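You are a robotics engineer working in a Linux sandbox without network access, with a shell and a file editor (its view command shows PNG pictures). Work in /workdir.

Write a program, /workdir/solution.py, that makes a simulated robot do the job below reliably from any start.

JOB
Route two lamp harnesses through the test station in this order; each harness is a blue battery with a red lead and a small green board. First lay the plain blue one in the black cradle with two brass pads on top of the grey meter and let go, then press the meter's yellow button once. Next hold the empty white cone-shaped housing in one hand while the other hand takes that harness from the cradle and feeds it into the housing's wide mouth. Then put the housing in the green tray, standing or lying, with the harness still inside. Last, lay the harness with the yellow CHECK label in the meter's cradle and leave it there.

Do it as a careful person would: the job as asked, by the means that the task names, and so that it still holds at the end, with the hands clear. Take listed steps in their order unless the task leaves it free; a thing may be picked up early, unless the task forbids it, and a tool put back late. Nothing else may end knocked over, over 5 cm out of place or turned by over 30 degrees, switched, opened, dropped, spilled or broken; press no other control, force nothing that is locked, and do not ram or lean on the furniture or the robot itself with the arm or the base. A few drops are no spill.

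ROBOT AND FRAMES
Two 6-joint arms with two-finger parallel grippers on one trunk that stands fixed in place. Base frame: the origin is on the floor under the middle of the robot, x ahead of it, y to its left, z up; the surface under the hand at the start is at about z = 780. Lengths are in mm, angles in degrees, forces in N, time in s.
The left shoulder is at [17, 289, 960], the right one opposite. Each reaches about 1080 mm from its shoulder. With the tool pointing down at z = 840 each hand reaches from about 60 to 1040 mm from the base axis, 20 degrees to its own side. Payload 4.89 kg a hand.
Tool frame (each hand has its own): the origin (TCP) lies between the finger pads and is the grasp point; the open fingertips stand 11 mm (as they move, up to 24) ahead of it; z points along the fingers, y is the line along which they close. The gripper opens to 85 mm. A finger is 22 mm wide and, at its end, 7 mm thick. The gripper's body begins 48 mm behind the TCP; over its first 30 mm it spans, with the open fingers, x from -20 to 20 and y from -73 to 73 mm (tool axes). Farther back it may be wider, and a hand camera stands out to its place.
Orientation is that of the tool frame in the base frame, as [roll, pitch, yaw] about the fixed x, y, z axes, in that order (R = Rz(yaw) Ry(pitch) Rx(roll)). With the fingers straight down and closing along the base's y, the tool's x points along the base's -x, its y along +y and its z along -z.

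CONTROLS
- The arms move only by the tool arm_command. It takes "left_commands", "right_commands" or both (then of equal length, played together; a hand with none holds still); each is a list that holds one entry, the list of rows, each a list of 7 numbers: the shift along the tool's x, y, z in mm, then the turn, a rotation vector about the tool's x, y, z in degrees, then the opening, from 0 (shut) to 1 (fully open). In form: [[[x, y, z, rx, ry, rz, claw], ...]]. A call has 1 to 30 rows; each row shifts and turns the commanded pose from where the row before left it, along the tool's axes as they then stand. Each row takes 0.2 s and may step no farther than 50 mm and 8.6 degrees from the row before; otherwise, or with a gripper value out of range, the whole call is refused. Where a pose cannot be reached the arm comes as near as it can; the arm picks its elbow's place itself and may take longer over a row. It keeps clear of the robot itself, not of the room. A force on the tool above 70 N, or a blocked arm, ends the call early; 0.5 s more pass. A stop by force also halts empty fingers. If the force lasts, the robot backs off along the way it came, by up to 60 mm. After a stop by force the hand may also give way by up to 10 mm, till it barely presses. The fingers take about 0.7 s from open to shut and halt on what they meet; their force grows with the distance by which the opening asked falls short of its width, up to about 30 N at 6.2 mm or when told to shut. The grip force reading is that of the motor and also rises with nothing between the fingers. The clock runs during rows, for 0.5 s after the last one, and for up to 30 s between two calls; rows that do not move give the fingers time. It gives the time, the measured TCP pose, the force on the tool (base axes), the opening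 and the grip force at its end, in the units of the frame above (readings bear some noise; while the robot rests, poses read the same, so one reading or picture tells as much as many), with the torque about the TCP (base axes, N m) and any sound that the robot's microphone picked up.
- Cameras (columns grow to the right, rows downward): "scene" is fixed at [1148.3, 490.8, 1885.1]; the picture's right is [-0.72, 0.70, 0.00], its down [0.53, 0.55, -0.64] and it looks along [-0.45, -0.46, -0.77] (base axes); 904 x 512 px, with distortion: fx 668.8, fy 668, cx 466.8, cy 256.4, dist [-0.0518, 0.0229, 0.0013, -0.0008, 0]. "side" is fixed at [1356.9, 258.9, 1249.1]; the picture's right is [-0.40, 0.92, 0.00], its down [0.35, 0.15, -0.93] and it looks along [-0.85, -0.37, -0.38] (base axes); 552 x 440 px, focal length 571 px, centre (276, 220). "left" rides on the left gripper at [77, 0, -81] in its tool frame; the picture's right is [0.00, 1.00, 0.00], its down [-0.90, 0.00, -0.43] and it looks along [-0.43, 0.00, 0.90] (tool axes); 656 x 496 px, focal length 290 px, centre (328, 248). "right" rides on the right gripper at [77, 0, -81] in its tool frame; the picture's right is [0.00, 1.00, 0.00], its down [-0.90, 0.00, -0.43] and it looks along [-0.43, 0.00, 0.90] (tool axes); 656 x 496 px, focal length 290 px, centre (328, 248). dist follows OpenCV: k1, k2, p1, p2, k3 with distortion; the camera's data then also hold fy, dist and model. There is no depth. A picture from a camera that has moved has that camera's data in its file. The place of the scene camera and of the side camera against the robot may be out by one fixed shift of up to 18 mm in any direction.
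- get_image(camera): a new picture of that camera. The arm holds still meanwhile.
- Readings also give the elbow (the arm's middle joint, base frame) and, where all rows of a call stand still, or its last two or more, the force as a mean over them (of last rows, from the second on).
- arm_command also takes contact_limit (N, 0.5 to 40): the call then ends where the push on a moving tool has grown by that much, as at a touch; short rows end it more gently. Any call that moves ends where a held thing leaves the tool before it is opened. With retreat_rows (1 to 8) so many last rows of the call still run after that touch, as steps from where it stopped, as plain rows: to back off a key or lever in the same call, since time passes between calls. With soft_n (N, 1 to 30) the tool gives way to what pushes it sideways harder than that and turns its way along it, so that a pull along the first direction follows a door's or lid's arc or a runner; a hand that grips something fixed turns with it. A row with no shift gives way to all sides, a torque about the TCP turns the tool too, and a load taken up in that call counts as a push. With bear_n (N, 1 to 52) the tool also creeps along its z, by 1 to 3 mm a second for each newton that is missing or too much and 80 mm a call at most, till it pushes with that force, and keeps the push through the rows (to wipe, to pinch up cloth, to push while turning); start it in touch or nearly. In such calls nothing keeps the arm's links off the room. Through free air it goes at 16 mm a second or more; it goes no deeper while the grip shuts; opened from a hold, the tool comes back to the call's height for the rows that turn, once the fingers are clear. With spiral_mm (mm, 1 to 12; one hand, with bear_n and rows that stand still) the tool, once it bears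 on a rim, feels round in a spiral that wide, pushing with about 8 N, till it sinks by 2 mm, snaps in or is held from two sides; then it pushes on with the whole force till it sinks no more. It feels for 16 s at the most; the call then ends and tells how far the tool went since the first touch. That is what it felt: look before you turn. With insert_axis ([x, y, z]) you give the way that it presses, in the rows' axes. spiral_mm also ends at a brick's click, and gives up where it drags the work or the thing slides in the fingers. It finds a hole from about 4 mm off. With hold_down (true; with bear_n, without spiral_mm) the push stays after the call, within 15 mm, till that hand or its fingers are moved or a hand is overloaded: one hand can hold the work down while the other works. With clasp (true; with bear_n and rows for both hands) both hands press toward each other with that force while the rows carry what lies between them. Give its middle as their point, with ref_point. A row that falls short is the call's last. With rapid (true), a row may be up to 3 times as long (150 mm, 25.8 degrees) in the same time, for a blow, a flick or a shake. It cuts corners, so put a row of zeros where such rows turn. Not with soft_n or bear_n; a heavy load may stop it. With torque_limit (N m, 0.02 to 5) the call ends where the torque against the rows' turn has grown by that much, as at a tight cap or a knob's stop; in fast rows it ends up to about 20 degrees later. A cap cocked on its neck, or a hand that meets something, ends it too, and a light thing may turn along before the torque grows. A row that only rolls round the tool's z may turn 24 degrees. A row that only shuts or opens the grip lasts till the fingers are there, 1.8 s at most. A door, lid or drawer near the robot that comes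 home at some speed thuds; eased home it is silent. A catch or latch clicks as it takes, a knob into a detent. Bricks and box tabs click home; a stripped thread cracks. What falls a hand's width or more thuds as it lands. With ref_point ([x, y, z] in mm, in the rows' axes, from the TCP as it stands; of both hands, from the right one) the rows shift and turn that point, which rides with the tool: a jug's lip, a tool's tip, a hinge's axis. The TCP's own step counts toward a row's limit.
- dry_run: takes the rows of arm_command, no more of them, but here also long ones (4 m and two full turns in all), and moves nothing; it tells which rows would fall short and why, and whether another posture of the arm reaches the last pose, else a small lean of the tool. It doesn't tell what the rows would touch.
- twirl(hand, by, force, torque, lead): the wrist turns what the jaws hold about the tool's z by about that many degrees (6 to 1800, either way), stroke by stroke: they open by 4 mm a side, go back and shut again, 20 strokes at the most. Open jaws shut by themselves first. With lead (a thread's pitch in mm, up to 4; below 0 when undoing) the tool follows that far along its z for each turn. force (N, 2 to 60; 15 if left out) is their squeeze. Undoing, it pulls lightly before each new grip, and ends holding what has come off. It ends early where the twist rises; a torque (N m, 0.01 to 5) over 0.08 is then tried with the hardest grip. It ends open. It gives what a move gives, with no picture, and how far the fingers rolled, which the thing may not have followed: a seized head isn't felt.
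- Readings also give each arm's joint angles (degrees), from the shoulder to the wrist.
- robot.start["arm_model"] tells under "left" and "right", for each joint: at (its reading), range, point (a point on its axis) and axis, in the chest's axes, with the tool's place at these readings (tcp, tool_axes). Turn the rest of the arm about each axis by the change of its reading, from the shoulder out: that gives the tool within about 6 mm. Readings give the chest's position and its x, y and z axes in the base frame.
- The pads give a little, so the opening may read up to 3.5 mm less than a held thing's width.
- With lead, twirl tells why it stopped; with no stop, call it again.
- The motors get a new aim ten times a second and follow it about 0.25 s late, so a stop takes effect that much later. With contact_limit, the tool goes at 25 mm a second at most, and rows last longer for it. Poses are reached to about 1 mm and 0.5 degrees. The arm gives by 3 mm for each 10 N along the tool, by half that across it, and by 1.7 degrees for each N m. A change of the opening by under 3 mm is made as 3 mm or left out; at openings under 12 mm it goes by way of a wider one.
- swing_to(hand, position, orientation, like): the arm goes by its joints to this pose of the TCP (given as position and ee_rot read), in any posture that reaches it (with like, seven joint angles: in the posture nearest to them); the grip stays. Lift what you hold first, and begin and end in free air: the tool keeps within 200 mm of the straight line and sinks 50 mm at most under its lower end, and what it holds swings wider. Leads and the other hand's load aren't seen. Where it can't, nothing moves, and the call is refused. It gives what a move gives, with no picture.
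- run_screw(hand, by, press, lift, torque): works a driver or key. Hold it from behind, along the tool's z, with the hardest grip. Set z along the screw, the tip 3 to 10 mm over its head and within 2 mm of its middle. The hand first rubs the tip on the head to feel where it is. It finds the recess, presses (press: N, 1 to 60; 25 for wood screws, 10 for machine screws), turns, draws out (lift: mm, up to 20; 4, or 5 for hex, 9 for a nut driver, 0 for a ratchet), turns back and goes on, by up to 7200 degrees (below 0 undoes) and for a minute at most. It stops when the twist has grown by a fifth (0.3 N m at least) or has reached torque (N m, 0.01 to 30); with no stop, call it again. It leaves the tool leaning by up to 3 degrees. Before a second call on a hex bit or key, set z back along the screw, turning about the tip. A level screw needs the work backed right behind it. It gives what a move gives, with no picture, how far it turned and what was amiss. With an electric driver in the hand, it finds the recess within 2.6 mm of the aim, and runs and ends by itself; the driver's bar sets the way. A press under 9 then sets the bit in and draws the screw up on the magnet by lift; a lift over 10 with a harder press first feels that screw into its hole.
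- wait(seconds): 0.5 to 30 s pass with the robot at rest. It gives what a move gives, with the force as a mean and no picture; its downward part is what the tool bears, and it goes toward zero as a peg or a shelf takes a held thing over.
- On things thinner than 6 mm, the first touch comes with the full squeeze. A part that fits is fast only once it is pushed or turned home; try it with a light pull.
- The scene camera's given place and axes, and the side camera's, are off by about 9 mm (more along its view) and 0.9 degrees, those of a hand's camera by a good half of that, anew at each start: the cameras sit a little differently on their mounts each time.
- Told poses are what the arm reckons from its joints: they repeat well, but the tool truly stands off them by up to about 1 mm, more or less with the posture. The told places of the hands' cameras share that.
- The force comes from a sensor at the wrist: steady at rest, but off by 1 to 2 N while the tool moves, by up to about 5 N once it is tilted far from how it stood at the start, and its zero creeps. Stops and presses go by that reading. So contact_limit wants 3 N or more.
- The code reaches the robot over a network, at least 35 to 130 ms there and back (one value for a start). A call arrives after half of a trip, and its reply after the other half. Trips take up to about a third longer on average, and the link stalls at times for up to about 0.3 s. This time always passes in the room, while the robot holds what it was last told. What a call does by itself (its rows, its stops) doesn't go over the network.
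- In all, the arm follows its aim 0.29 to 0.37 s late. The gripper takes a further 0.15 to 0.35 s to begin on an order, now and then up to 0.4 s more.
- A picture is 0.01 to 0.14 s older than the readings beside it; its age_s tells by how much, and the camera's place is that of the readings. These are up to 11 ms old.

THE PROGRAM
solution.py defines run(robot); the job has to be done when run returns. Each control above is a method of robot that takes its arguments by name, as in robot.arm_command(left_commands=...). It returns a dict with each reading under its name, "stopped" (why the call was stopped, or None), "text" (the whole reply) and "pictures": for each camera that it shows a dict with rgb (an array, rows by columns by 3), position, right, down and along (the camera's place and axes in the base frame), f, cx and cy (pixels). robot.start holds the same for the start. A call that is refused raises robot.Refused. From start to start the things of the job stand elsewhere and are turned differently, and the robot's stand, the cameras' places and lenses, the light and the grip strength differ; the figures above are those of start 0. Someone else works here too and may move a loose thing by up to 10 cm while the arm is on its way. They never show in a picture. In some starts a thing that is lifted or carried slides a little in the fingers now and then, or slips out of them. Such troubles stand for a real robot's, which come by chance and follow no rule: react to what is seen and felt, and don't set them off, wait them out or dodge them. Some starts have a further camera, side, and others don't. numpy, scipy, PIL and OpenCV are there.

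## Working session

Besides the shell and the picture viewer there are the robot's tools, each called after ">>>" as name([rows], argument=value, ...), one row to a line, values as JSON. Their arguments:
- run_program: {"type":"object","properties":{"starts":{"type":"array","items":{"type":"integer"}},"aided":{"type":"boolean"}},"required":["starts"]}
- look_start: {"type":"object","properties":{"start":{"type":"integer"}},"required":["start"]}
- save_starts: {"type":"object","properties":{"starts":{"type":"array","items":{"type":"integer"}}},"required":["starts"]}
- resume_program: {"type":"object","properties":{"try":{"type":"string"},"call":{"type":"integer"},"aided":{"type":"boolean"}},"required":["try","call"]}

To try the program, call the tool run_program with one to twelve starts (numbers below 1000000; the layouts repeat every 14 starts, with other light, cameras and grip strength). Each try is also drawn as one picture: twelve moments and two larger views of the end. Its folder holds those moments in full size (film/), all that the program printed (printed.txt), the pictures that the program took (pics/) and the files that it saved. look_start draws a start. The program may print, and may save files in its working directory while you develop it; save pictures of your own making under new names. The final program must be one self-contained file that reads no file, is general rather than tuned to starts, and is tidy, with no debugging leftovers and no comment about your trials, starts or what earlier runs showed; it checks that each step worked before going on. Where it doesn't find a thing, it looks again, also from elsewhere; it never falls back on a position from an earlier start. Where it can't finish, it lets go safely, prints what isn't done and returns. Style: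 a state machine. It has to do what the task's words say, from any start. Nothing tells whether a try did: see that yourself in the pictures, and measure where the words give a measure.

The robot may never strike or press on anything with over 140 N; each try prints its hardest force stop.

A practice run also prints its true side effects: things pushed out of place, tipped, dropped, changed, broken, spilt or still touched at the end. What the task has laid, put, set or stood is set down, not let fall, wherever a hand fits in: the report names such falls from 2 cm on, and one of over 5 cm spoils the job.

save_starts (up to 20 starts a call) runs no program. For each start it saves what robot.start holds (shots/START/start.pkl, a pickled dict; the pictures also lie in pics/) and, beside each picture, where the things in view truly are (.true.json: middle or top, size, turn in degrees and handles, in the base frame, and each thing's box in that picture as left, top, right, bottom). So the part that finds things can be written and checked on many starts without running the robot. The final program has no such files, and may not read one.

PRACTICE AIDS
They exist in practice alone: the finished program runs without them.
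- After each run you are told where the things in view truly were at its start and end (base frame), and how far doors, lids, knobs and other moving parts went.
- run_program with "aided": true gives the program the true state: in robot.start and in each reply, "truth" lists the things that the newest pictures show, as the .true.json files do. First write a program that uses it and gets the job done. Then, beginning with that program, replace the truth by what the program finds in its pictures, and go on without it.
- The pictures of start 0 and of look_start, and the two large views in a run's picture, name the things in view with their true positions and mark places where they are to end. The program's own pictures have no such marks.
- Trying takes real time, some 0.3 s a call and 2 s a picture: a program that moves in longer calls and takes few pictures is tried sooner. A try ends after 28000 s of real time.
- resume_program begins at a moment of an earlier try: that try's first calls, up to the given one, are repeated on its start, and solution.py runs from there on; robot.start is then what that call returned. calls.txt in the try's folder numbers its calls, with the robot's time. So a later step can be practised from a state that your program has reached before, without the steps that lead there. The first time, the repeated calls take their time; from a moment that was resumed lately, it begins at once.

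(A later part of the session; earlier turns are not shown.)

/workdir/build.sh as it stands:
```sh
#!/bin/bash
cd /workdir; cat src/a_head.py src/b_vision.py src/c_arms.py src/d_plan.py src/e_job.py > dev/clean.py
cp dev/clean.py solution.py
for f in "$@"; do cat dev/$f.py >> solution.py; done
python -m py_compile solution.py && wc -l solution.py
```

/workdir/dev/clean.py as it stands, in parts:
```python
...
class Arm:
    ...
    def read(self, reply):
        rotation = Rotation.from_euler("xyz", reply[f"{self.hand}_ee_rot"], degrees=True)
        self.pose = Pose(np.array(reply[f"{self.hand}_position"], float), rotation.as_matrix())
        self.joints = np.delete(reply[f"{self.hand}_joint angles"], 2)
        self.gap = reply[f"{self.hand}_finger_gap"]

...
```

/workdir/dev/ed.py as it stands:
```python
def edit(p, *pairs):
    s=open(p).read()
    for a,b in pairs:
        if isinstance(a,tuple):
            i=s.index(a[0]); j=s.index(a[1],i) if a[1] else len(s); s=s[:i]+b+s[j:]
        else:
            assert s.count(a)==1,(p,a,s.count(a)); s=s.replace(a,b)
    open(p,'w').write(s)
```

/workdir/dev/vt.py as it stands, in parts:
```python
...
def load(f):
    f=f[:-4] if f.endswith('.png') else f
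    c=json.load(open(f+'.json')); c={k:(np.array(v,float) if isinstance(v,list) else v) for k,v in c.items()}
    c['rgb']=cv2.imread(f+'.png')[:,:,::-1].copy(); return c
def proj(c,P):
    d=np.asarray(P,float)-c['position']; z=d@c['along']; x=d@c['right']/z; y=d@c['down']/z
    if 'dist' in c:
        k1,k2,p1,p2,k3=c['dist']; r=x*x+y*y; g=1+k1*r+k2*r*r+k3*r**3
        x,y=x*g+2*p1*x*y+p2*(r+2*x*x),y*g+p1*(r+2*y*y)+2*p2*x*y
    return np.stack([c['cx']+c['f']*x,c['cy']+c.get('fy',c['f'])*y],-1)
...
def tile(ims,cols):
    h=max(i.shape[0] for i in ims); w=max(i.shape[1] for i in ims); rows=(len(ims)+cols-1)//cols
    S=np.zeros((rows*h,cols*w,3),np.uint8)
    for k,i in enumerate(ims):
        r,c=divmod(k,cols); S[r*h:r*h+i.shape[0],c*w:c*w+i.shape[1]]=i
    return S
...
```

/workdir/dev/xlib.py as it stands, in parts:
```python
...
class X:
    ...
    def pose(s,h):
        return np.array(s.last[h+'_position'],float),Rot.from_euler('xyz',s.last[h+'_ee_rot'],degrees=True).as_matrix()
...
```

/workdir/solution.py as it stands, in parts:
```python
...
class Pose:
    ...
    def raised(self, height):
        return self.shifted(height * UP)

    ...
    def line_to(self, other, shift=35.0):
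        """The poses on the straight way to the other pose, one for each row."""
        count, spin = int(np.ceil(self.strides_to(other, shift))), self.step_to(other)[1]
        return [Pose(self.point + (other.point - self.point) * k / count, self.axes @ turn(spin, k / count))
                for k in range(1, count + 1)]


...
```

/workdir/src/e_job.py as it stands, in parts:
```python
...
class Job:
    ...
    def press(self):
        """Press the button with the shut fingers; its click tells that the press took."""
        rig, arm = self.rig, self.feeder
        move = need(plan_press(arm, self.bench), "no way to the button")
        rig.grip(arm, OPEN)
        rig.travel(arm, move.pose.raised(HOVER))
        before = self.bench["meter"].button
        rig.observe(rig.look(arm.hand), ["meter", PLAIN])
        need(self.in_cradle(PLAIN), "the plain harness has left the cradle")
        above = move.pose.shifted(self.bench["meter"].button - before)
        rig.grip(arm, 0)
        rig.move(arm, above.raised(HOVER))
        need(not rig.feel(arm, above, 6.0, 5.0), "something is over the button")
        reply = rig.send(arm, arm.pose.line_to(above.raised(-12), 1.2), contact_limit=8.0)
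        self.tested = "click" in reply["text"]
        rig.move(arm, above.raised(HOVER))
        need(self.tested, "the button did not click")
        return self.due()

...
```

```bash
cd /workdir; grep -h "contact_limit': 8.0" runs/01[5689]_*/log.txt | cut -c1-230 | sed 's/  */ /g' | head -45; cat runs/020_start710818/calls.txt | sed -n 22,40p | cut -c1-200
```

```text
 feel right {'contact_limit': 8.0} at [880.2 -17.7 861.2] goal [880.2 -17.7 858.3] F [-0.7 -0.6 6.8] None ['heard: click'] 78.7
 feel right {'contact_limit': 8.0} at [831.4 -70.3 863. ] goal [831.4 -70.5 858.3] F [-0.7 1.4 4.8] stopped in row 10 (right hand): the force on the tool change ['heard: click'] 115.2
 feel right {'contact_limit': 8.0} at [929.8 -68.9 860.4] goal [930.6 -68.7 858.3] F [1.4 1.8 3.2] None ['heard: click'] 77.8
 feel right {'contact_limit': 8.0} at [881.1 -19.5 863.1] goal [880.8 -19.6 858.3] F [-0.5 -0.1 4.5] stopped in row 10 (right hand): the force on the tool change ['heard: click'] 76.4
 feel right {'contact_limit': 8.0} at [ 830.9 -118.6 861.7] goal [ 831.2 -118.6 858.3] F [-0.6 -0.9 5.7] None ['heard: click'] 71.6
 feel right {'contact_limit': 8.0} at [881.3 -68.1 861.7] goal [881.1 -68. 858.3] F [-1. -0.5 5.6] None ['heard: click'] 81.0
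 feel right {'contact_limit': 8.0} at [930. -68.5 861.4] goal [929.8 -68.7 858.3] F [-1.6 0.8 6.1] None ['heard: click'] 75.5
 feel right {'contact_limit': 8.0} at [928.6 -68.7 861.1] goal [928.9 -68.9 858.3] F [-1. 1.4 4.8] None ['heard: click'] 75.8
 feel right {'contact_limit': 8.0} at [ 881.5 -119.1 861.6] goal [ 880.6 -119.5 858.3] F [-1.2 -0.1 8.8] None ['heard: click'] 70.8
 feel right {'contact_limit': 8.0} at [928.9 -70.5 861.6] goal [929.2 -69.9 858.3] F [-1.5 -1.5 2.7] None ['heard: click'] 92.8
 feel right {'contact_limit': 8.0} at [930.1 -67.8 861.2] goal [930.1 -68.1 858.3] F [-2. -1. 5.9] None ['heard: click'] 77.3
 feel right {'contact_limit': 8.0} at [ 880.1 -117.1 861.3] goal [ 880.2 -117. 858.3] F [2.8 2.2 5.2] None ['heard: click'] 91.6
 feel right {'contact_limit': 8.0} at [ 881.4 -118.4 861.2] goal [ 880.7 -117.8 858.3] F [-1.5 -1.9 5.2] None ['heard: click'] 111.9
 feel right {'contact_limit': 8.0} at [930.2 -68.5 861.6] goal [930.1 -68.4 858.3] F [ 0.5 -0.6 5.8] None ['heard: click'] 95.8
 feel right {'contact_limit': 8.0} at [930.2 -69.4 861.7] goal [930.1 -70. 858.3] F [-1.6 1.7 8.2] None ['heard: click'] 80.9
 feel right {'contact_limit': 8.0} at [ 881.6 -120.2 861.5] goal [ 881.7 -119.9 858.3] F [-2.2 0.1 8.3] None ['heard: click'] 93.1
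 feel right {'contact_limit': 8.0} at [928.4 -17.2 860.9] goal [928.6 -17.3 858.3] F [0.2 0. 6.9] None ['heard: click'] 86.0
 feel left {'contact_limit': 8.0} at [833.1 -8.9 861.5] goal [832.7 -9. 858.3] F [ 1. -2.1 5.4] None ['heard: click'] 76.5
 feel right {'contact_limit': 8.0} at [878.7 -17.5 860.8] goal [878.8 -17.3 858.3] F [-0.4 -4.4 2.8] None ['heard: click'] 81.6
 feel right {'contact_limit': 8.0} at [832.8 -69.3 861.7] goal [832.5 -69.2 858.3] F [-0.4 2.4 6.6] None ['heard: click'] 118.8
 feel right {'contact_limit': 8.0} at [880.3 -18.5 861.7] goal [880. -18.2 858.3] F [-0.8 -1.7 7.9] None ['heard: click'] 84.9
 feel right {'contact_limit': 8.0} at [ 833.3 -119.5 862.9] goal [ 832.9 -118.8 858.3] F [ 0.9 -0.7 4. ] stopped in row 10 (right hand): the force on the tool change ['heard: click'] 84.3
 feel right {'contact_limit': 8.0} at [880. -68.5 861.6] goal [879.7 -68.1 858.3] F [-0.4 -0.2 7.2] None ['heard: click'] 77.1
 feel right {'contact_limit': 8.0} at [929.4 -67.6 861.5] goal [929.6 -67. 858.3] F [-0.5 -0.3 4.4] None ['heard: click'] 81.0
 feel right {'contact_limit': 8.0} at [928.8 -69.3 861.9] goal [928.7 -69.4 858.3] F [-1.3 1.2 5.9] None ['heard: click'] 88.0
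 feel right {'contact_limit': 8.0} at [930. -18.4 862.1] goal [930.2 -18.8 858.3] F [ 0.3 -0.6 6. ] None ['heard: click'] 92.8
 feel left {'contact_limit': 8.0} at [832.5 -11.1 861.6] goal [832.5 -11.1 858.3] F [-2. 0.6 6.2] None ['heard: click'] 81.9
 feel right {'contact_limit': 8.0} at [881. -18.7 861.5] goal [880.6 -19.1 858.3] F [-2.7 -1.2 6.4] None ['heard: click'] 81.9
 feel right {'contact_limit': 8.0} at [831. -67.9 861.1] goal [830.9 -67.2 858.3] F [-0.5 1.3 5.2] None ['heard: click'] 118.0
 feel right {'contact_limit': 8.0} at [930.7 -70.1 861.6] goal [930.3 -69.1 858.3] F [0.4 0.3 4.5] None ['heard: click'] 84.4
 feel right {'contact_limit': 8.0} at [929.5 -68.6 861.7] goal [929.3 -68.1 858.3] F [ 0.1 -1.4 6.5] None ['heard: click'] 165.5
 feel right {'contact_limit': 8.0} at [ 881.8 -117.4 861.5] goal [ 882. -117.9 858.3] F [ 2.1 -0.9 8. ] None ['heard: click'] 88.2
 feel right {'contact_limit': 8.0} at [930.1 -69.3 861.4] goal [930.1 -68.9 858.3] F [-0.7 0.5 5.8] None ['heard: click'] 81.3
 feel right {'contact_limit': 8.0} at [ 880.9 -119.9 861. ] goal [ 880.9 -120.1 858.3] F [-1.8 0.7 5.9] None ['heard: click'] 135.1
 feel right {'contact_limit': 8.0} at [880.4 -17.8 860.6] goal [880.7 -18.1 858.3] F [-0.7 0.2 5.6] None ['heard: click'] 79.2
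 feel right {'contact_limit': 8.0} at [ 832.2 -118. 861. ] goal [ 831.7 -117.8 858.3] F [-0.1 -2. 6.7] None ['heard: click'] 83.9
22 50.8 s arm_command
23 57.5 s arm_command
24 61.8 s arm_command
25 61.9 s get_image
26 64.2 s arm_command
27 67.5 s arm_command
28 70.2 s arm_command
29 71.2 s arm_command
30 73.0 s arm_command
31 74.6 s arm_command
32 77.1 s arm_command
33 77.2 s get_image
34 79.0 s arm_command
35 79.1 s get_image
36 82.2 s arm_command
37 83.1 s arm_command
38 86.9 s arm_command
39 89.9 s arm_command
40 91.4 s arm_command
```

View /workdir/runs/020_start710818/film.png

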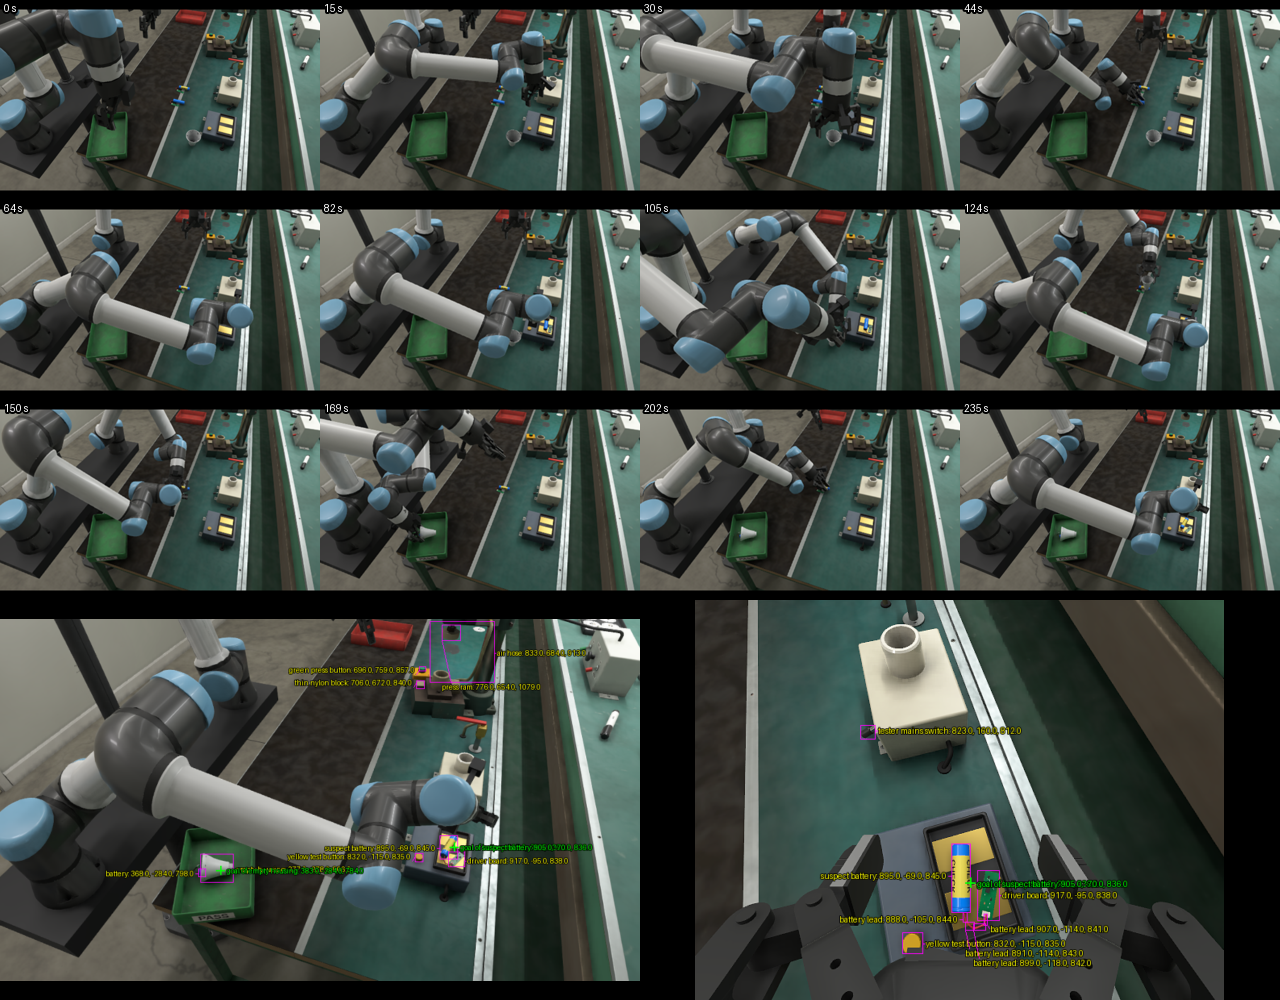

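```bash
cd /workdir; python - <<'E'
import glob,re,numpy as np
T='\n'.join(open(f).read() for f in glob.glob('runs/01[45689]_*/log.txt'))
for name,pat in (('blue in',r'blue in (\S+)'),('tray there',r'tray there (\S+)'),('housing gap',r'grip \w+ 59.5 (\S+)'),('held housing gap',r'held housing.*gap (\S+)'),('cell gap',r'held (?:plain|suspect|CHECK).*gap (\S+)')):
    a=np.sort(np.array(re.findall(pat,T),float)); print(name,len(a),a[:12],np.median(a),a[-3:])
print('cal',T.count('cal True'),T.count('cal False'),'held NONE',T.count('held NONE'))
for n in ('meter','tester','tray','housing','plain'):
    a=np.sort(np.array(re.findall(n+r' (\d\.\d\d) \[',T),float)); print(n,len(a),np.percentile(a,[0,2,10,50]))
import collections; print(collections.Counter(re.findall(r'!! (.*)',T)).most_common())
E
```

```text
blue in 90 [0.    0.    0.    0.101 0.102 0.103 0.106 0.111 0.118 0.121 0.121 0.13 ] 0.2365 [0.492 0.512 0.548]
tray there 48 [-0.03 -0.03  0.   -0.    0.04  0.06  0.31  0.38  0.44  0.54  0.68  0.76] 0.96 [1. 1. 1.]
housing gap 54 [62.3 62.3 62.5 62.6 62.8 63.1 63.1 63.2 63.2 63.2 63.2 63.2] 63.6 [64.1 64.1 64.1]
held housing gap 201 [62.  62.  62.  62.  62.3 62.3 62.3 62.3 62.3 62.3 62.3 62.4] 63.5 [64.1 64.1 64.1]
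cell gap 189 [17.9 18.  18.  18.  18.  18.  18.1 18.2 18.2 18.2 18.2 18.3] 18.4 [18.8 18.9 19.2]
cal 90 0 held NONE 7
meter 168 [0.5    0.5968 0.66   0.8   ]
tester 69 [0.64   0.6536 0.67   0.73  ]
tray 125 [0.66   0.7288 0.83   1.    ]
housing 272 [0.46   0.5042 0.67   0.835 ]
plain 414 [0.46 0.51 0.64 0.87]
[("Setback('the plain is out of reach')", 16), ("Setback('no way for the right arm to make room')", 13), ("Setback('no way to set the suspect down')", 11), ("Setback('the plain slipped from the right hand')", 6), ("Setback('the plain is nowhere to be seen')", 6), ("Setback('the housing slipped from the left hand')", 4), ("Setback('the suspect slipped from the right hand')", 3), ("Setback('the suspect is not where the hand goes')", 3), ("Setback('the CHECK harness slipped from the right hand')", 2), ("Setback('the plain is not where the hand goes')", 2), ("Setback('the plain harness slipped from the right hand')", 2), ("Setback('no way to set the housing down')", 2), ("Setback('the housing slipped from the right hand')", 2), ("Setback('something is under the housing')", 1), ("Setback('the right arm fell short')", 1), ("Setback('the fingers missed the plain')", 1)]
```

```bash
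cd /workdir; grep -B3 "held NONE" runs/01[45689]_*/log.txt | cut -c1-200 | head -40; grep -H -B1 -A3 "blue in 0.0$" runs/01[45689]_*/log.txt | cut -c1-170; grep -H "tray there \(0.[3-8]\)" runs/01[45689]_*/log.txt; grep -A12 "no way to set the housing" runs/01[45689]_*/log.txt | cut -c1-170 | head -40
```

```text
runs/014_start104/log.txt-STOW
runs/014_start104/log.txt-  at left [ 710.  -207.3  885.9] az-0 q [ 39.  58.  46. 119. 102.  37.]
runs/014_start104/log.txt- look 75 left
runs/014_start104/log.txt:    held NONE housing
--
runs/014_start104/log.txt-    tray there 0.68
runs/014_start104/log.txt-  at left [ 679.1 -173.8  884.3] az-0 q [ 38.  51.  60. 125. 101.  37.]
runs/014_start104/log.txt- look 77 left
runs/014_start104/log.txt:    held NONE housing
--
runs/014_start104/log.txt-    tray 0.77 [ 716.  -246.7] 95; suspect 0.00 --
runs/014_start104/log.txt-  at left [ 686.4 -247.3  882.2] az-0 q [ 42.  61.  40. 116. 102.  40.]
runs/014_start104/log.txt- look 100 left
runs/014_start104/log.txt:    held NONE housing
--
runs/014_start104/log.txt-    tray there 0.76
runs/014_start104/log.txt-  at left [ 682.3 -248.5  883.4] az-0 q [ 42.  61.  41. 116. 103.  40.]
runs/014_start104/log.txt- look 105 left
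runs/014_start104/log.txt:    held NONE housing
--
runs/014_start200/log.txt-STOW
runs/014_start200/log.txt-  at left [ 413.7 -158.8  883.5] az-0 q [ 52.  30.  96. 138. 104.  51.]
runs/014_start200/log.txt- look 71 left
runs/014_start200/log.txt:    held NONE housing
--
runs/014_start205/log.txt-STOW
runs/014_start205/log.txt-  at left [ 375.4 -121.6  883.1] az15 q [ 54.  26. 102. 135. 107.  68.]
runs/014_start205/log.txt- look 70 left
runs/014_start205/log.txt:    held NONE housing
--
runs/019_start444/log.txt-STOW
runs/019_start444/log.txt-  at left [ 356.7 -298.2  881.9] az30 q [ 63.  47.  63. 108. 109.  94.]
runs/019_start444/log.txt- look 71 left
runs/019_start444/log.txt:    held NONE housing
runs/016_start423/log.txt-    held housing [-28.6   0.   16.6] -> [-27.    0.   16.2] turn 0.0 gap 63.2
runs/016_start423/log.txt:    blue in 0.0
runs/016_start423/log.txt-  at right [ 884.6 -147.9 1011.8] az60 q [  6.  49.  43. 101.  78. 127.]
runs/016_start423/log.txt- look 65 right
runs/016_start423/log.txt-    plain 0.71 [ 847.  -158.9  789. ] az-57 el-0 s1 w31
--
runs/016_start424/log.txt-    held housing [-28.3   0.   17.1] -> [-28.3   0.   17.1] turn 0.0 gap 63.6
runs/016_start424/log.txt:    blue in 0.0
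runs/016_start424/log.txt-  at right [ 737.5  -38.7 1012.3] az-90 q [ 24.  47.  42.  83. 104. -66.]
runs/016_start424/log.txt- look 72 right
runs/016_start424/log.txt-    plain 0.58 [790.6 104.5 789. ] az67 el0 s-1 w30
--
runs/018_start438/log.txt-    held housing [-26.7   0.   18.2] -> [-26.1   0.   17.7] turn 0.0 gap 63.6
runs/018_start438/log.txt:    blue in 0.0
runs/018_start438/log.txt-  at right [ 724.6  -45.1 1012.6] az-75 q [ 24.  41.  54.  92. 105. -81.]
runs/018_start438/log.txt- look 75 right
runs/018_start438/log.txt-    plain 0.54 [807.8 -97.2 789. ] az-115 el-0 s-1 w29
runs/014_start104/log.txt:    tray there 0.68
runs/014_start104/log.txt:    tray there 0.44
runs/014_start104/log.txt:    tray there 0.76
runs/014_start104/log.txt:    tray there 0.54
runs/014_start104/log.txt:    tray there 0.76
runs/014_start104/log.txt:    tray there 0.38
runs/015_start308/log.txt:    tray there 0.31
runs/014_start104/log.txt:!! Setback('no way to set the housing down')
runs/014_start104/log.txt-RECOVER
runs/014_start104/log.txt-STOW
runs/014_start104/log.txt-  at left [ 741.1 -181.5  882.1] az-90 q [ 29.  60.  42. 111.  74. -60.]
runs/014_start104/log.txt- look 89 left
runs/014_start104/log.txt-    held housing [-26.7   0.   14.9] -> [-26.7   0.   14.9] turn 0.0 gap 62.5
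runs/014_start104/log.txt-    tray 0.80 [ 779.7 -244.8] 95; suspect 0.00 --
runs/014_start104/log.txt-    tray there 0.76
runs/014_start104/log.txt-  at left [ 771.8 -215.7  882.1] az-75 q [ 30.  68.  28. 109.  77. -43.]
runs/014_start104/log.txt- look 91 left
runs/014_start104/log.txt-    held housing [-26.7   0.   14.9] -> [-26.7   0.   14.9] turn 0.0 gap 62.5
runs/014_start104/log.txt-    tray 0.51 --; suspect 0.00 --
runs/014_start104/log.txt-    tray there 0.54
--
runs/014_start104/log.txt:!! Setback('no way to set the housing down')
runs/014_start104/log.txt-RECOVER
runs/014_start104/log.txt-STOW
runs/014_start104/log.txt-  at left [ 746.9 -177.3  882.4] az-90 q [ 28.  60.  41. 110.  74. -60.]
runs/014_start104/log.txt- look 103 left
runs/014_start104/log.txt-    held housing [-26.7   0.   14.9] -> [-24.9   0.   17. ] turn 0.0 gap 62.0
runs/014_start104/log.txt-    tray 0.77 [ 710.7 -248.9] 94; suspect 0.00 --
runs/014_start104/log.txt-    tray there 0.76
runs/014_start104/log.txt-  at left [ 682.3 -248.5  883.4] az-0 q [ 42.  61.  41. 116. 103.  40.]
runs/014_start104/log.txt- look 105 left
runs/014_start104/log.txt-    held NONE housing
runs/014_start104/log.txt-    tray 0.55 --; suspect 0.00 --
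runs/014_start104/log.txt-    tray there 0.38
```

```bash
cd /workdir; python - <<'E'
import sys; sys.path.insert(0,'dev')
from ed import edit
edit('src/e_job.py',("arm.pose.line_to(above.raised(-12), 1.2), contact_limit=8.0)","arm.pose.line_to(above.raised(-13), 1.2), contact_limit=15.0)"))
E
./build.sh; md5sum solution.py; python - <<'E'
import numpy as np
r=np.random.default_rng(); s=[int(14*r.integers(40,71000)+k) for k in (10,7,4,2,1,8,0)]; print(s,[x%14 for x in s])
E
```

```text
1613 solution.py
ac278d6d50f59c80976a02a520ad0e3a  solution.py
[547354, 154245, 360896, 289760, 536845, 661942, 688660] [10, 7, 4, 2, 1, 8, 0]
```

>>> run_program(starts=[309364,104345,81253,775465,596511,15815,18604])

```text
start 309364: the program ran to its end; ended at 241 s after 103 calls; force stops 0; side effects: none; picture: runs/021_start309364/film.png
truly, at the start (base frame, mm): battery middle [688.0, 150.0, 789.0], turned -90.0 degrees; meter cradle top [955.0, 30.0, 836.0], turned -90.0 degrees; yellow test button middle [882.0, -15.0, 835.0], slid to -0.0 (shut 0.0, open 4.0); empty housing middle [868.0, 182.0, 816.0], turned 123.0 degrees; green pass tray top [743.0, -207.0, 784.0], turned -85.0 degrees; suspect battery middle [688.0, 270.0, 789.0], turned -90.0 degrees; driver board middle [668.0, 241.0, 782.0], turned to -0.0 degrees (shut 0.0, open 170.0); driver board middle [670.0, 127.0, 782.0], turned to -0.0 degrees (shut 0.0, open 170.0); green pass tray middle [743.0, -207.0, 805.0], turned -85.0 degrees
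truly, at the end (base frame, mm): battery middle [740.0, -208.0, 798.0], turned 93.0 degrees; meter cradle top [955.0, 30.0, 836.0], turned -90.0 degrees; yellow test button middle [882.0, -15.0, 835.0], slid to -0.0 (shut 0.0, open 4.0); empty housing middle [745.0, -206.0, 806.0], turned -95.0 degrees; green pass tray top [743.0, -207.0, 784.0], turned -85.0 degrees; suspect battery middle [948.0, 31.0, 845.0], turned -25.0 degrees; battery lead middle [936.0, -5.0, 844.0], turned to 0.2 degrees (shut 0.0, open 110.0); battery lead middle [936.0, -14.0, 843.0], turned to -0.0 degrees (shut 0.0, open 110.0); driver board middle [965.0, 1.0, 837.0], turned to 0.3 degrees (shut 0.0, open 170.0); battery lead middle [953.0, -16.0, 840.0], turned to 0.0 degrees (shut 0.0, open 110.0); battery lead middle [944.0, -19.0, 841.0], turned to 0.1 degrees (shut 0.0, open 110.0); tester mains switch middle [873.0, 260.0, 812.0], turned to -24.0 degrees (shut -24.0, open 24.0); driver board middle [720.0, -191.0, 805.0], turned to -10.6 degrees (shut 0.0, open 170.0); green pass tray middle [743.0, -207.0, 805.0], turned -85.0 degrees; battery lead middle [699.0, -189.0, 802.0], turned to 23.2 degrees (shut 0.0, open 110.0); battery lead middle [694.0, -193.0, 801.0], turned to -11.8 degrees (shut 0.0, open 110.0)
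truly, parts that move: yellow test button slides from 0 (shut) to 4 (open) mm: -0 at the start, -0 to 4 on the way, -0 at the end; driver board turns from 0 (shut) to 170 (open) degrees: -0 at the start, -0 to -0 on the way, -0 at the end; driver board turns from 0 (shut) to 170 (open) degrees: -0 at the start, -0 to -0 on the way, -0 at the end; tester mains switch turns from -24 (shut) to 24 (open) degrees: -24 at the start, -24 to -24 on the way, -24 at the end; battery lead turns from 0 (shut) to 110 (open) degrees: -0 at the start, -0 to 0.4 on the way, 0.4 at the end; battery lead turns from 0 (shut) to 110 (open) degrees: 0.2 at the start, 0.2 to 0.2 on the way, 0.2 at the end; battery lead turns from 0 (shut) to 110 (open) degrees: -0 at the start, -0 to -0 on the way, -0 at the end; battery lead turns from 0 (shut) to 110 (open) degrees: -0 at the start, -0 to -0 on the way, -0 at the end
The job is done.

start 104345: the program ran to its end; ended at 224 s after 101 calls; force stops 0; side effects: none; picture: runs/021_start104345/film.png
truly, at the start (base frame, mm): battery middle [688.0, 50.0, 789.0], turned -90.0 degrees; meter cradle top [955.0, -70.0, 836.0], turned -90.0 degrees; yellow test button middle [882.0, -115.0, 835.0], slid to -0.0 (shut 0.0, open 4.0); empty housing middle [573.0, 48.0, 816.0], turned 49.0 degrees; green pass tray top [527.0, -320.0, 784.0], turned 89.0 degrees; suspect battery middle [688.0, 170.0, 789.0], turned -90.0 degrees; driver board middle [668.0, 141.0, 782.0], turned to -0.0 degrees (shut 0.0, open 170.0); green pass tray middle [527.0, -320.0, 805.0], turned 89.0 degrees; tester mains switch middle [873.0, 160.0, 812.0], turned to -24.0 degrees (shut -24.0, open 24.0); driver board middle [670.0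, 27.0, 782.0], turned to -0.0 degrees (shut 0.0, open 170.0); press ram middle [826.0, 654.0, 1079.0], slid to 0.0 (shut 0.0, open 105.0); red air valve lever middle [955.0, 420.0, 885.0], turned to 0.0 degrees (shut 0.0, open 90.0)
truly, at the end (base frame, mm): battery middle [519.0, -319.0, 798.0], turned 91.0 degrees; meter cradle top [955.0, -70.0, 836.0], turned -90.0 degrees; yellow test button middle [882.0, -115.0, 835.0], slid to -0.0 (shut 0.0, open 4.0); empty housing middle [523.0, -318.0, 806.0], turned -75.0 degrees; green pass tray top [527.0, -320.0, 784.0], turned 89.0 degrees; suspect battery middle [945.0, -69.0, 845.0], turned -14.0 degrees; battery lead middle [940.0, -106.0, 844.0], turned to 0.3 degrees (shut 0.0, open 110.0); battery lead middle [942.0, -115.0, 843.0], turned to -0.4 degrees (shut 0.0, open 110.0); driver board middle [968.0, -95.0, 837.0], turned to -0.0 degrees (shut 0.0, open 170.0); battery lead middle [959.0, -114.0, 841.0], turned to -0.3 degrees (shut 0.0, open 110.0); battery lead middle [951.0, -119.0, 842.0], turned to -0.1 degrees (shut 0.0, open 110.0); tester mains switch middle [873.0, 160.0, 812.0], turned to -24.0 degrees (shut -24.0, open 24.0); press ram middle [826.0, 654.0, 1079.0], slid to 0.0 (shut 0.0, open 105.0); thin nylon block middle [756.0, 672.0, 840.0], turned -78.0 degrees
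truly, parts that move: yellow test button slides from 0 (shut) to 4 (open) mm: -0 at the start, -0 to 4 on the way, -0 at the end; driver board turns from 0 (shut) to 170 (open) degrees: -0 at the start, -0 to -0 on the way, -0 at the end; tester mains switch turns from -24 (shut) to 24 (open) degrees: -24 at the start, -24 to -24 on the way, -24 at the end; driver board turns from 0 (shut) to 170 (open) degrees: -0 at the start, -0 to -0 on the way, -0 at the end; press ram slides from 0 (shut) to 105 (open) mm: 0 at the start, 0 to 0 on the way, 0 at the end; red air valve lever turns from 0 (shut) to 90 (open) degrees: 0 at the start, 0 to 0 on the way, 0 at the end; battery lead turns from 0 (shut) to 110 (open) degrees: 0.2 at the start, 0.2 to 0.2 on the way, 0.2 at the end; battery lead turns from 0 (shut) to 110 (open) degrees: -0 at the start, -0 to 0.1 on the way, 0.1 at the end
The job is done.

start 81253: the program ran to its end; ended at 210 s after 98 calls; force stops 0; side effects: none; picture: runs/021_start81253/film.png
truly, at the start (base frame, mm): battery middle [688.0, 100.0, 789.0], turned -90.0 degrees; meter cradle top [955.0, -20.0, 836.0], turned -90.0 degrees; yellow test button middle [882.0, -65.0, 835.0], slid to -0.0 (shut 0.0, open 4.0); empty housing middle [807.0, 118.0, 816.0], turned -25.0 degrees; green pass tray top [462.0, -122.0, 784.0], turned 118.0 degrees; suspect battery middle [688.0, 220.0, 789.0], turned -90.0 degrees; green pass tray middle [462.0, -122.0, 805.0], turned 118.0 degrees; driver board middle [668.0, 191.0, 782.0], turned to -0.0 degrees (shut 0.0, open 170.0); press ram middle [826.0, 704.0, 1079.0], slid to 0.0 (shut 0.0, open 105.0); driver board middle [670.0, 77.0, 782.0], turned to -0.0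 degrees (shut 0.0, open 170.0); tester mains switch middle [873.0, 210.0, 812.0], turned to -24.0 degrees (shut -24.0, open 24.0); red air valve lever middle [955.0, 470.0, 885.0], turned to 0.0 degrees (shut 0.0, open 90.0); sprung thread contact middle [950.0, 256.0, 871.0], slid to -0.0 (shut 0.0, open 4.0)
truly, at the end (base frame, mm): battery middle [467.0, -115.0, 798.0], turned 25.0 degrees; meter cradle top [955.0, -20.0, 836.0], turned -90.0 degrees; yellow test button middle [882.0, -65.0, 835.0], slid to -0.0 (shut 0.0, open 4.0); empty housing middle [467.0, -120.0, 806.0], turned -166.0 degrees; green pass tray top [462.0, -122.0, 784.0], turned 118.0 degrees; suspect battery middle [947.0, -20.0, 845.0], turned -21.0 degrees; battery lead middle [937.0, -56.0, 844.0], turned to 0.1 degrees (shut 0.0, open 110.0); driver board middle [966.0, -48.0, 837.0], turned to -0.0 degrees (shut 0.0, open 170.0); battery lead middle [955.0, -66.0, 840.0], turned to 0.7 degrees (shut 0.0, open 110.0); battery lead middle [947.0, -69.0, 841.0], turned to 0.2 degrees (shut 0.0, open 110.0); tester mains switch middle [873.0, 210.0, 812.0], turned to -24.0 degrees (shut -24.0, open 24.0); sprung thread contact middle [950.0, 256.0, 871.0], slid to -0.0 (shut 0.0, open 4.0)
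truly, parts that move: yellow test button slides from 0 (shut) to 4 (open) mm: -0 at the start, -0 to 4 on the way, -0 at the end; driver board turns from 0 (shut) to 170 (open) degrees: -0 at the start, -0 to -0 on the way, -0 at the end; press ram slides from 0 (shut) to 105 (open) mm: 0 at the start, 0 to 0 on the way, 0 at the end; driver board turns from 0 (shut) to 170 (open) degrees: -0 at the start, -0 to -0 on the way, -0 at the end; tester mains switch turns from -24 (shut) to 24 (open) degrees: -24 at the start, -24 to -24 on the way, -24 at the end; red air valve lever turns from 0 (shut) to 90 (open) degrees: 0 at the start, 0 to 0 on the way, 0 at the end; sprung thread contact slides from 0 (shut) to 4 (open) mm: -0 at the start, -0 to -0 on the way, -0 at the end; battery lead turns from 0 (shut) to 110 (open) degrees: -0 at the start, -0 to -0 on the way, -0 at the end
The job is done.

start 775465: the program ran to its end; ended at 216 s after 99 calls; force stops 0; side effects: none; picture: runs/021_start775465/film.png
truly, at the start (base frame, mm): battery middle [638.0, 150.0, 789.0], turned -90.0 degrees; meter cradle top [905.0, 30.0, 836.0], turned -90.0 degrees; yellow test button middle [832.0, -15.0, 835.0], slid to -0.0 (shut 0.0, open 4.0); empty housing middle [717.0, 65.0, 816.0], turned 163.0 degrees; green pass tray top [445.0, -184.0, 784.0], turned 44.0 degrees; suspect battery middle [638.0, 270.0, 789.0], turned -90.0 degrees; driver board middle [618.0, 241.0, 782.0], turned to -0.0 degrees (shut 0.0, open 170.0); driver board middle [620.0, 127.0, 782.0], turned to -0.0 degrees (shut 0.0, open 170.0); green pass tray middle [445.0, -184.0, 805.0], turned 44.0 degrees; tester mains switch middle [823.0, 260.0, 812.0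], turned to -24.0 degrees (shut -24.0, open 24.0)
truly, at the end (base frame, mm): battery middle [447.0, -182.0, 798.0], turned -46.0 degrees; meter cradle top [905.0, 30.0, 836.0], turned -90.0 degrees; yellow test button middle [832.0, -15.0, 835.0], slid to -0.0 (shut 0.0, open 4.0); empty housing middle [443.0, -185.0, 806.0], turned 132.0 degrees; green pass tray top [445.0, -184.0, 784.0], turned 44.0 degrees; suspect battery middle [896.0, 29.0, 845.0], turned -15.0 degrees; battery lead middle [891.0, -8.0, 844.0], turned to 0.0 degrees (shut 0.0, open 110.0); battery lead middle [893.0, -17.0, 843.0], turned to -1.1 degrees (shut 0.0, open 110.0); driver board middle [919.0, 3.0, 837.0], turned to 1.6 degrees (shut 0.0, open 170.0); battery lead middle [909.0, -16.0, 841.0], turned to 0.1 degrees (shut 0.0, open 110.0); battery lead middle [902.0, -20.0, 842.0], turned to 0.1 degrees (shut 0.0, open 110.0); tester mains switch middle [823.0, 260.0, 812.0], turned to -24.0 degrees (shut -24.0, open 24.0); press ram middle [776.0, 754.0, 1079.0], slid to 0.0 (shut 0.0, open 105.0); red air valve lever middle [905.0, 520.0, 885.0], turned to 0.0 degrees (shut 0.0, open 90.0); hand brush middle [1300.0, 200.0, 1059.0], turned -82.0 degrees; thin nylon block middle [705.0, 772.0, 840.0], turned -78.0 degrees
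truly, parts that move: yellow test button slides from 0 (shut) to 4 (open) mm: -0 at the start, -0 to 4 on the way, -0 at the end; driver board turns from 0 (shut) to 170 (open) degrees: -0 at the start, -0 to -0 on the way, -0 at the end; driver board turns from 0 (shut) to 170 (open) degrees: -0 at the start, -0 to -0 on the way, -0 at the end; tester mains switch turns from -24 (shut) to 24 (open) degrees: -24 at the start, -24 to -24 on the way, -24 at the end; battery lead turns from 0 (shut) to 110 (open) degrees: 0.2 at the start, 0.2 to 0.2 on the way, 0.2 at the end; battery lead turns from 0 (shut) to 110 (open) degrees: -0 at the start, -0 to -0 on the way, -0 at the end; battery lead turns from 0 (shut) to 110 (open) degrees: 0.2 at the start, 0.2 to 0.2 on the way, 0.2 at the end; battery lead turns from 0 (shut) to 110 (open) degrees: -0 at the start, -0 to -0 on the way, -0 at the end
The job is done.

start 596511: the program ran to its end; ended at 220 s after 103 calls; force stops 0; side effects: none; picture: runs/021_start596511/film.png
truly, at the start (base frame, mm): battery middle [738.0, 100.0, 789.0], turned -90.0 degrees; meter cradle top [1005.0, -20.0, 836.0], turned -90.0 degrees; yellow test button middle [932.0, -65.0, 835.0], slid to -0.0 (shut 0.0, open 4.0); empty housing middle [536.0, 42.0, 816.0], turned -13.0 degrees; green pass tray top [645.0, -117.0, 784.0], turned -88.0 degrees; suspect battery middle [738.0, 220.0, 789.0], turned -90.0 degrees; green pass tray middle [645.0, -117.0, 805.0], turned -88.0 degrees; driver board middle [718.0, 191.0, 782.0], turned to -0.0 degrees (shut 0.0, open 170.0); driver board middle [720.0, 77.0, 782.0], turned to -0.0 degrees (shut 0.0, open 170.0)
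truly, at the end (base frame, mm): battery middle [650.0, -129.0, 800.0], turned -169.0 degrees; meter cradle top [1005.0, -20.0, 836.0], turned -90.0 degrees; yellow test button middle [932.0, -65.0, 835.0], slid to -0.0 (shut 0.0, open 4.0); empty housing middle [644.0, -119.0, 806.0], turned -5.0 degrees; green pass tray top [645.0, -117.0, 784.0], turned -88.0 degrees; suspect battery middle [1004.0, -19.0, 845.0], turned -45.0 degrees; battery lead middle [979.0, -57.0, 843.0], turned to 0.2 degrees (shut 0.0, open 110.0); driver board middle [1011.0, -53.0, 837.0], turned to -0.0 degrees (shut 0.0, open 170.0); battery lead middle [993.0, -65.0, 840.0], turned to -0.4 degrees (shut 0.0, open 110.0); battery lead middle [984.0, -64.0, 841.0], turned to 0.0 degrees (shut 0.0, open 110.0); tester mains switch middle [923.0, 210.0, 812.0], turned to -24.0 degrees (shut -24.0, open 24.0); green pass tray middle [645.0, -117.0, 805.0], turned -88.0 degrees; battery lead middle [652.0, -166.0, 801.0], turned to 0.8 degrees (shut 0.0, open 110.0); battery lead middle [648.0, -174.0, 801.0], turned to -6.7 degrees (shut 0.0, open 110.0); driver board middle [634.0, -150.0, 799.0], turned to -7.5 degrees (shut 0.0, open 170.0); battery lead middle [641.0, -177.0, 798.0], turned to -4.4 degrees (shut 0.0, open 110.0)
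truly, parts that move: yellow test button slides from 0 (shut) to 4 (open) mm: -0 at the start, -0 to 4 on the way, -0 at the end; driver board turns from 0 (shut) to 170 (open) degrees: -0 at the start, -0 to -0 on the way, -0 at the end; driver board turns from 0 (shut) to 170 (open) degrees: -0 at the start, -0 to -0 on the way, -0 at the end; tester mains switch turns from -24 (shut) to 24 (open) degrees: -24 at the start, -24 to -24 on the way, -24 at the end; battery lead turns from 0 (shut) to 110 (open) degrees: -0 at the start, -0 to -0 on the way, -0 at the end; battery lead turns from 0 (shut) to 110 (open) degrees: 0.2 at the start, 0.2 to 0.2 on the way, 0.2 at the end; red air valve lever turns from 0 (shut) to 90 (open) degrees: 0 at the start, 0 to 0 on the way, 0 at the end; battery lead turns from 0 (shut) to 110 (open) degrees: -0 at the start, -0 to -0 on the way, -0 at the end
The job is done.

start 15815: the program ran to its end; ended at 219 s after 103 calls; force stops 0; side effects: none; picture: runs/021_start15815/film.png
truly, at the start (base frame, mm): battery middle [688.0, 150.0, 789.0], turned -90.0 degrees; meter cradle top [955.0, 30.0, 836.0], turned -90.0 degrees; yellow test button middle [882.0, -15.0, 835.0], slid to -0.0 (shut 0.0, open 4.0); empty housing middle [718.0, -59.0, 816.0], turned 34.0 degrees; green pass tray top [409.0, -114.0, 784.0], turned 15.0 degrees; suspect battery middle [688.0, 270.0, 789.0], turned -90.0 degrees; driver board middle [668.0, 241.0, 782.0], turned to -0.0 degrees (shut 0.0, open 170.0); driver board middle [670.0, 127.0, 782.0], turned to -0.0 degrees (shut 0.0, open 170.0); green pass tray middle [409.0, -114.0, 805.0], turned 15.0 degrees
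truly, at the end (base frame, mm): battery middle [409.0, -119.0, 798.0], turned 112.0 degrees; meter cradle top [955.0, 30.0, 836.0], turned -90.0 degrees; yellow test button middle [882.0, -15.0, 835.0], slid to -0.0 (shut 0.0, open 4.0); empty housing middle [414.0, -115.0, 806.0], turned -68.0 degrees; green pass tray top [409.0, -114.0, 784.0], turned 15.0 degrees; suspect battery middle [948.0, 29.0, 845.0], turned -26.0 degrees; battery lead middle [935.0, -6.0, 844.0], turned to 0.3 degrees (shut 0.0, open 110.0); battery lead middle [936.0, -15.0, 843.0], turned to 0.2 degrees (shut 0.0, open 110.0); driver board middle [965.0, -1.0, 837.0], turned to -0.0 degrees (shut 0.0, open 170.0); battery lead middle [952.0, -17.0, 840.0], turned to -0.2 degrees (shut 0.0, open 110.0); battery lead middle [943.0, -20.0, 841.0], turned to -0.1 degrees (shut 0.0, open 110.0); tester mains switch middle [873.0, 260.0, 812.0], turned to -24.0 degrees (shut -24.0, open 24.0); hand brush middle [1350.0, 199.0, 1059.0], turned -82.0 degrees
truly, parts that move: yellow test button slides from 0 (shut) to 4 (open) mm: -0 at the start, -0 to 4 on the way, -0 at the end; driver board turns from 0 (shut) to 170 (open) degrees: -0 at the start, -0 to -0 on the way, -0 at the end; driver board turns from 0 (shut) to 170 (open) degrees: -0 at the start, -0 to -0 on the way, -0 at the end; tester mains switch turns from -24 (shut) to 24 (open) degrees: -24 at the start, -24 to -24 on the way, -24 at the end; battery lead turns from 0 (shut) to 110 (open) degrees: -0 at the start, -0 to -0 on the way, -0 at the end; battery lead turns from 0 (shut) to 110 (open) degrees: 0.2 at the start, 0.2 to 0.2 on the way, 0.2 at the end; battery lead turns from 0 (shut) to 110 (open) degrees: -0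 at the start, -0 to -0 on the way, -0 at the end; battery lead turns from 0 (shut) to 110 (open) degrees: -0 at the start, -0 to -0 on the way, -0 at the end
The job is done.

start 18604: the program ran to its end; ended at 217 s after 100 calls; force stops 0; side effects: none; picture: runs/021_start18604/film.png
truly, at the start (base frame, mm): battery middle [738.0, 100.0, 789.0], turned -90.0 degrees; meter cradle top [1005.0, -20.0, 836.0], turned -90.0 degrees; yellow test button middle [932.0, -65.0, 835.0], slid to -0.0 (shut 0.0, open 4.0); empty housing middle [773.0, -18.0, 816.0], turned -6.0 degrees; green pass tray top [475.0, -101.0, 784.0], turned 81.0 degrees; suspect battery middle [738.0, 220.0, 789.0], turned -90.0 degrees; green pass tray middle [475.0, -101.0, 805.0], turned 81.0 degrees; driver board middle [718.0, 191.0, 782.0], turned to -0.0 degrees (shut 0.0, open 170.0); driver board middle [720.0, 77.0, 782.0], turned to -0.0 degrees (shut 0.0, open 170.0)
truly, at the end (base frame, mm): battery middle [470.0, -107.0, 798.0], turned 172.0 degrees; meter cradle top [1005.0, -20.0, 836.0], turned -90.0 degrees; yellow test button middle [932.0, -65.0, 835.0], slid to -0.0 (shut 0.0, open 4.0); empty housing middle [471.0, -95.0, 806.0], turned -20.0 degrees; green pass tray top [475.0, -101.0, 784.0], turned 81.0 degrees; suspect battery middle [1005.0, -20.0, 845.0], turned -45.0 degrees; battery lead middle [981.0, -49.0, 844.0], turned to -0.0 degrees (shut 0.0, open 110.0); battery lead middle [979.0, -57.0, 843.0], turned to -1.6 degrees (shut 0.0, open 110.0); driver board middle [1011.0, -53.0, 838.0], turned to -0.7 degrees (shut 0.0, open 170.0); battery lead middle [994.0, -65.0, 841.0], turned to -0.1 degrees (shut 0.0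, open 110.0); battery lead middle [985.0, -65.0, 842.0], turned to 0.7 degrees (shut 0.0, open 110.0); sprung thread contact middle [1000.0, 256.0, 871.0], slid to -0.0 (shut 0.0, open 4.0); tester mains switch middle [923.0, 210.0, 812.0], turned to -24.0 degrees (shut -24.0, open 24.0)
truly, parts that move: yellow test button slides from 0 (shut) to 4 (open) mm: -0 at the start, -0 to 4 on the way, -0 at the end; driver board turns from 0 (shut) to 170 (open) degrees: -0 at the start, -0.1 to -0 on the way, -0.1 at the end; driver board turns from 0 (shut) to 170 (open) degrees: -0 at the start, -0 to -0 on the way, -0 at the end; tester mains switch turns from -24 (shut) to 24 (open) degrees: -24 at the start, -24 to -24 on the way, -24 at the end; sprung thread contact slides from 0 (shut) to 4 (open) mm: -0 at the start, -0 to -0 on the way, -0 at the end; battery lead turns from 0 (shut) to 110 (open) degrees: -0 at the start, -0 to -0 on the way, -0 at the end; battery lead turns from 0 (shut) to 110 (open) degrees: -0 at the start, -0 to -0 on the way, -0 at the end; battery lead turns from 0 (shut) to 110 (open) degrees: 0.2 at the start, 0.2 to 0.2 on the way, 0.2 at the end
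The job is done.
```

```bash
cd /workdir; cat > dev/inside.py <<'E'
import sys,glob,os,json; sys.path.insert(0,'dev'); import vt,cv2,numpy as np
ims=[]
for a in sys.argv[1:]:
    run,x,y=a.split(','); P=np.array([x,y,806],float); best=None
    for f in sorted(glob.glob(f'runs/{run}/pics/*.png')):
        if 'scene' in f or 'side' in f or os.path.basename(f).startswith('000'): continue
        c=vt.load(f); d=np.linalg.norm(c['position']-P)
        if d<260 and (P-c['position'])@c['along']>60: best=(f,c)
    f,c=best; print(f); u,v=vt.proj(c,P); r=int(80*c['f']/((P-c['position'])@c['along'])); im=cv2.copyMakeBorder(c['rgb'][:,:,::-1],400,400,400,400,0)
    ims.append(cv2.resize(im[int(v)+400-r:int(v)+400+r,int(u)+400-r:int(u)+400+r],(400,400),interpolation=cv2.INTER_CUBIC))
cv2.imwrite('v/a.png',vt.tile(ims,3))
E
python dev/inside.py 021_start596511,644,-119 021_start18604,471,-95 021_start309364,745,-206 021_start15815,414,-115 021_start775465,443,-185 021_start81253,467,-120
```

```text
runs/021_start596511/pics/101_left.png
runs/021_start18604/pics/096_left.png
runs/021_start309364/pics/104_left.png
runs/021_start15815/pics/103_left.png
runs/021_start775465/pics/096_right.png
runs/021_start81253/pics/095_left.png
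```

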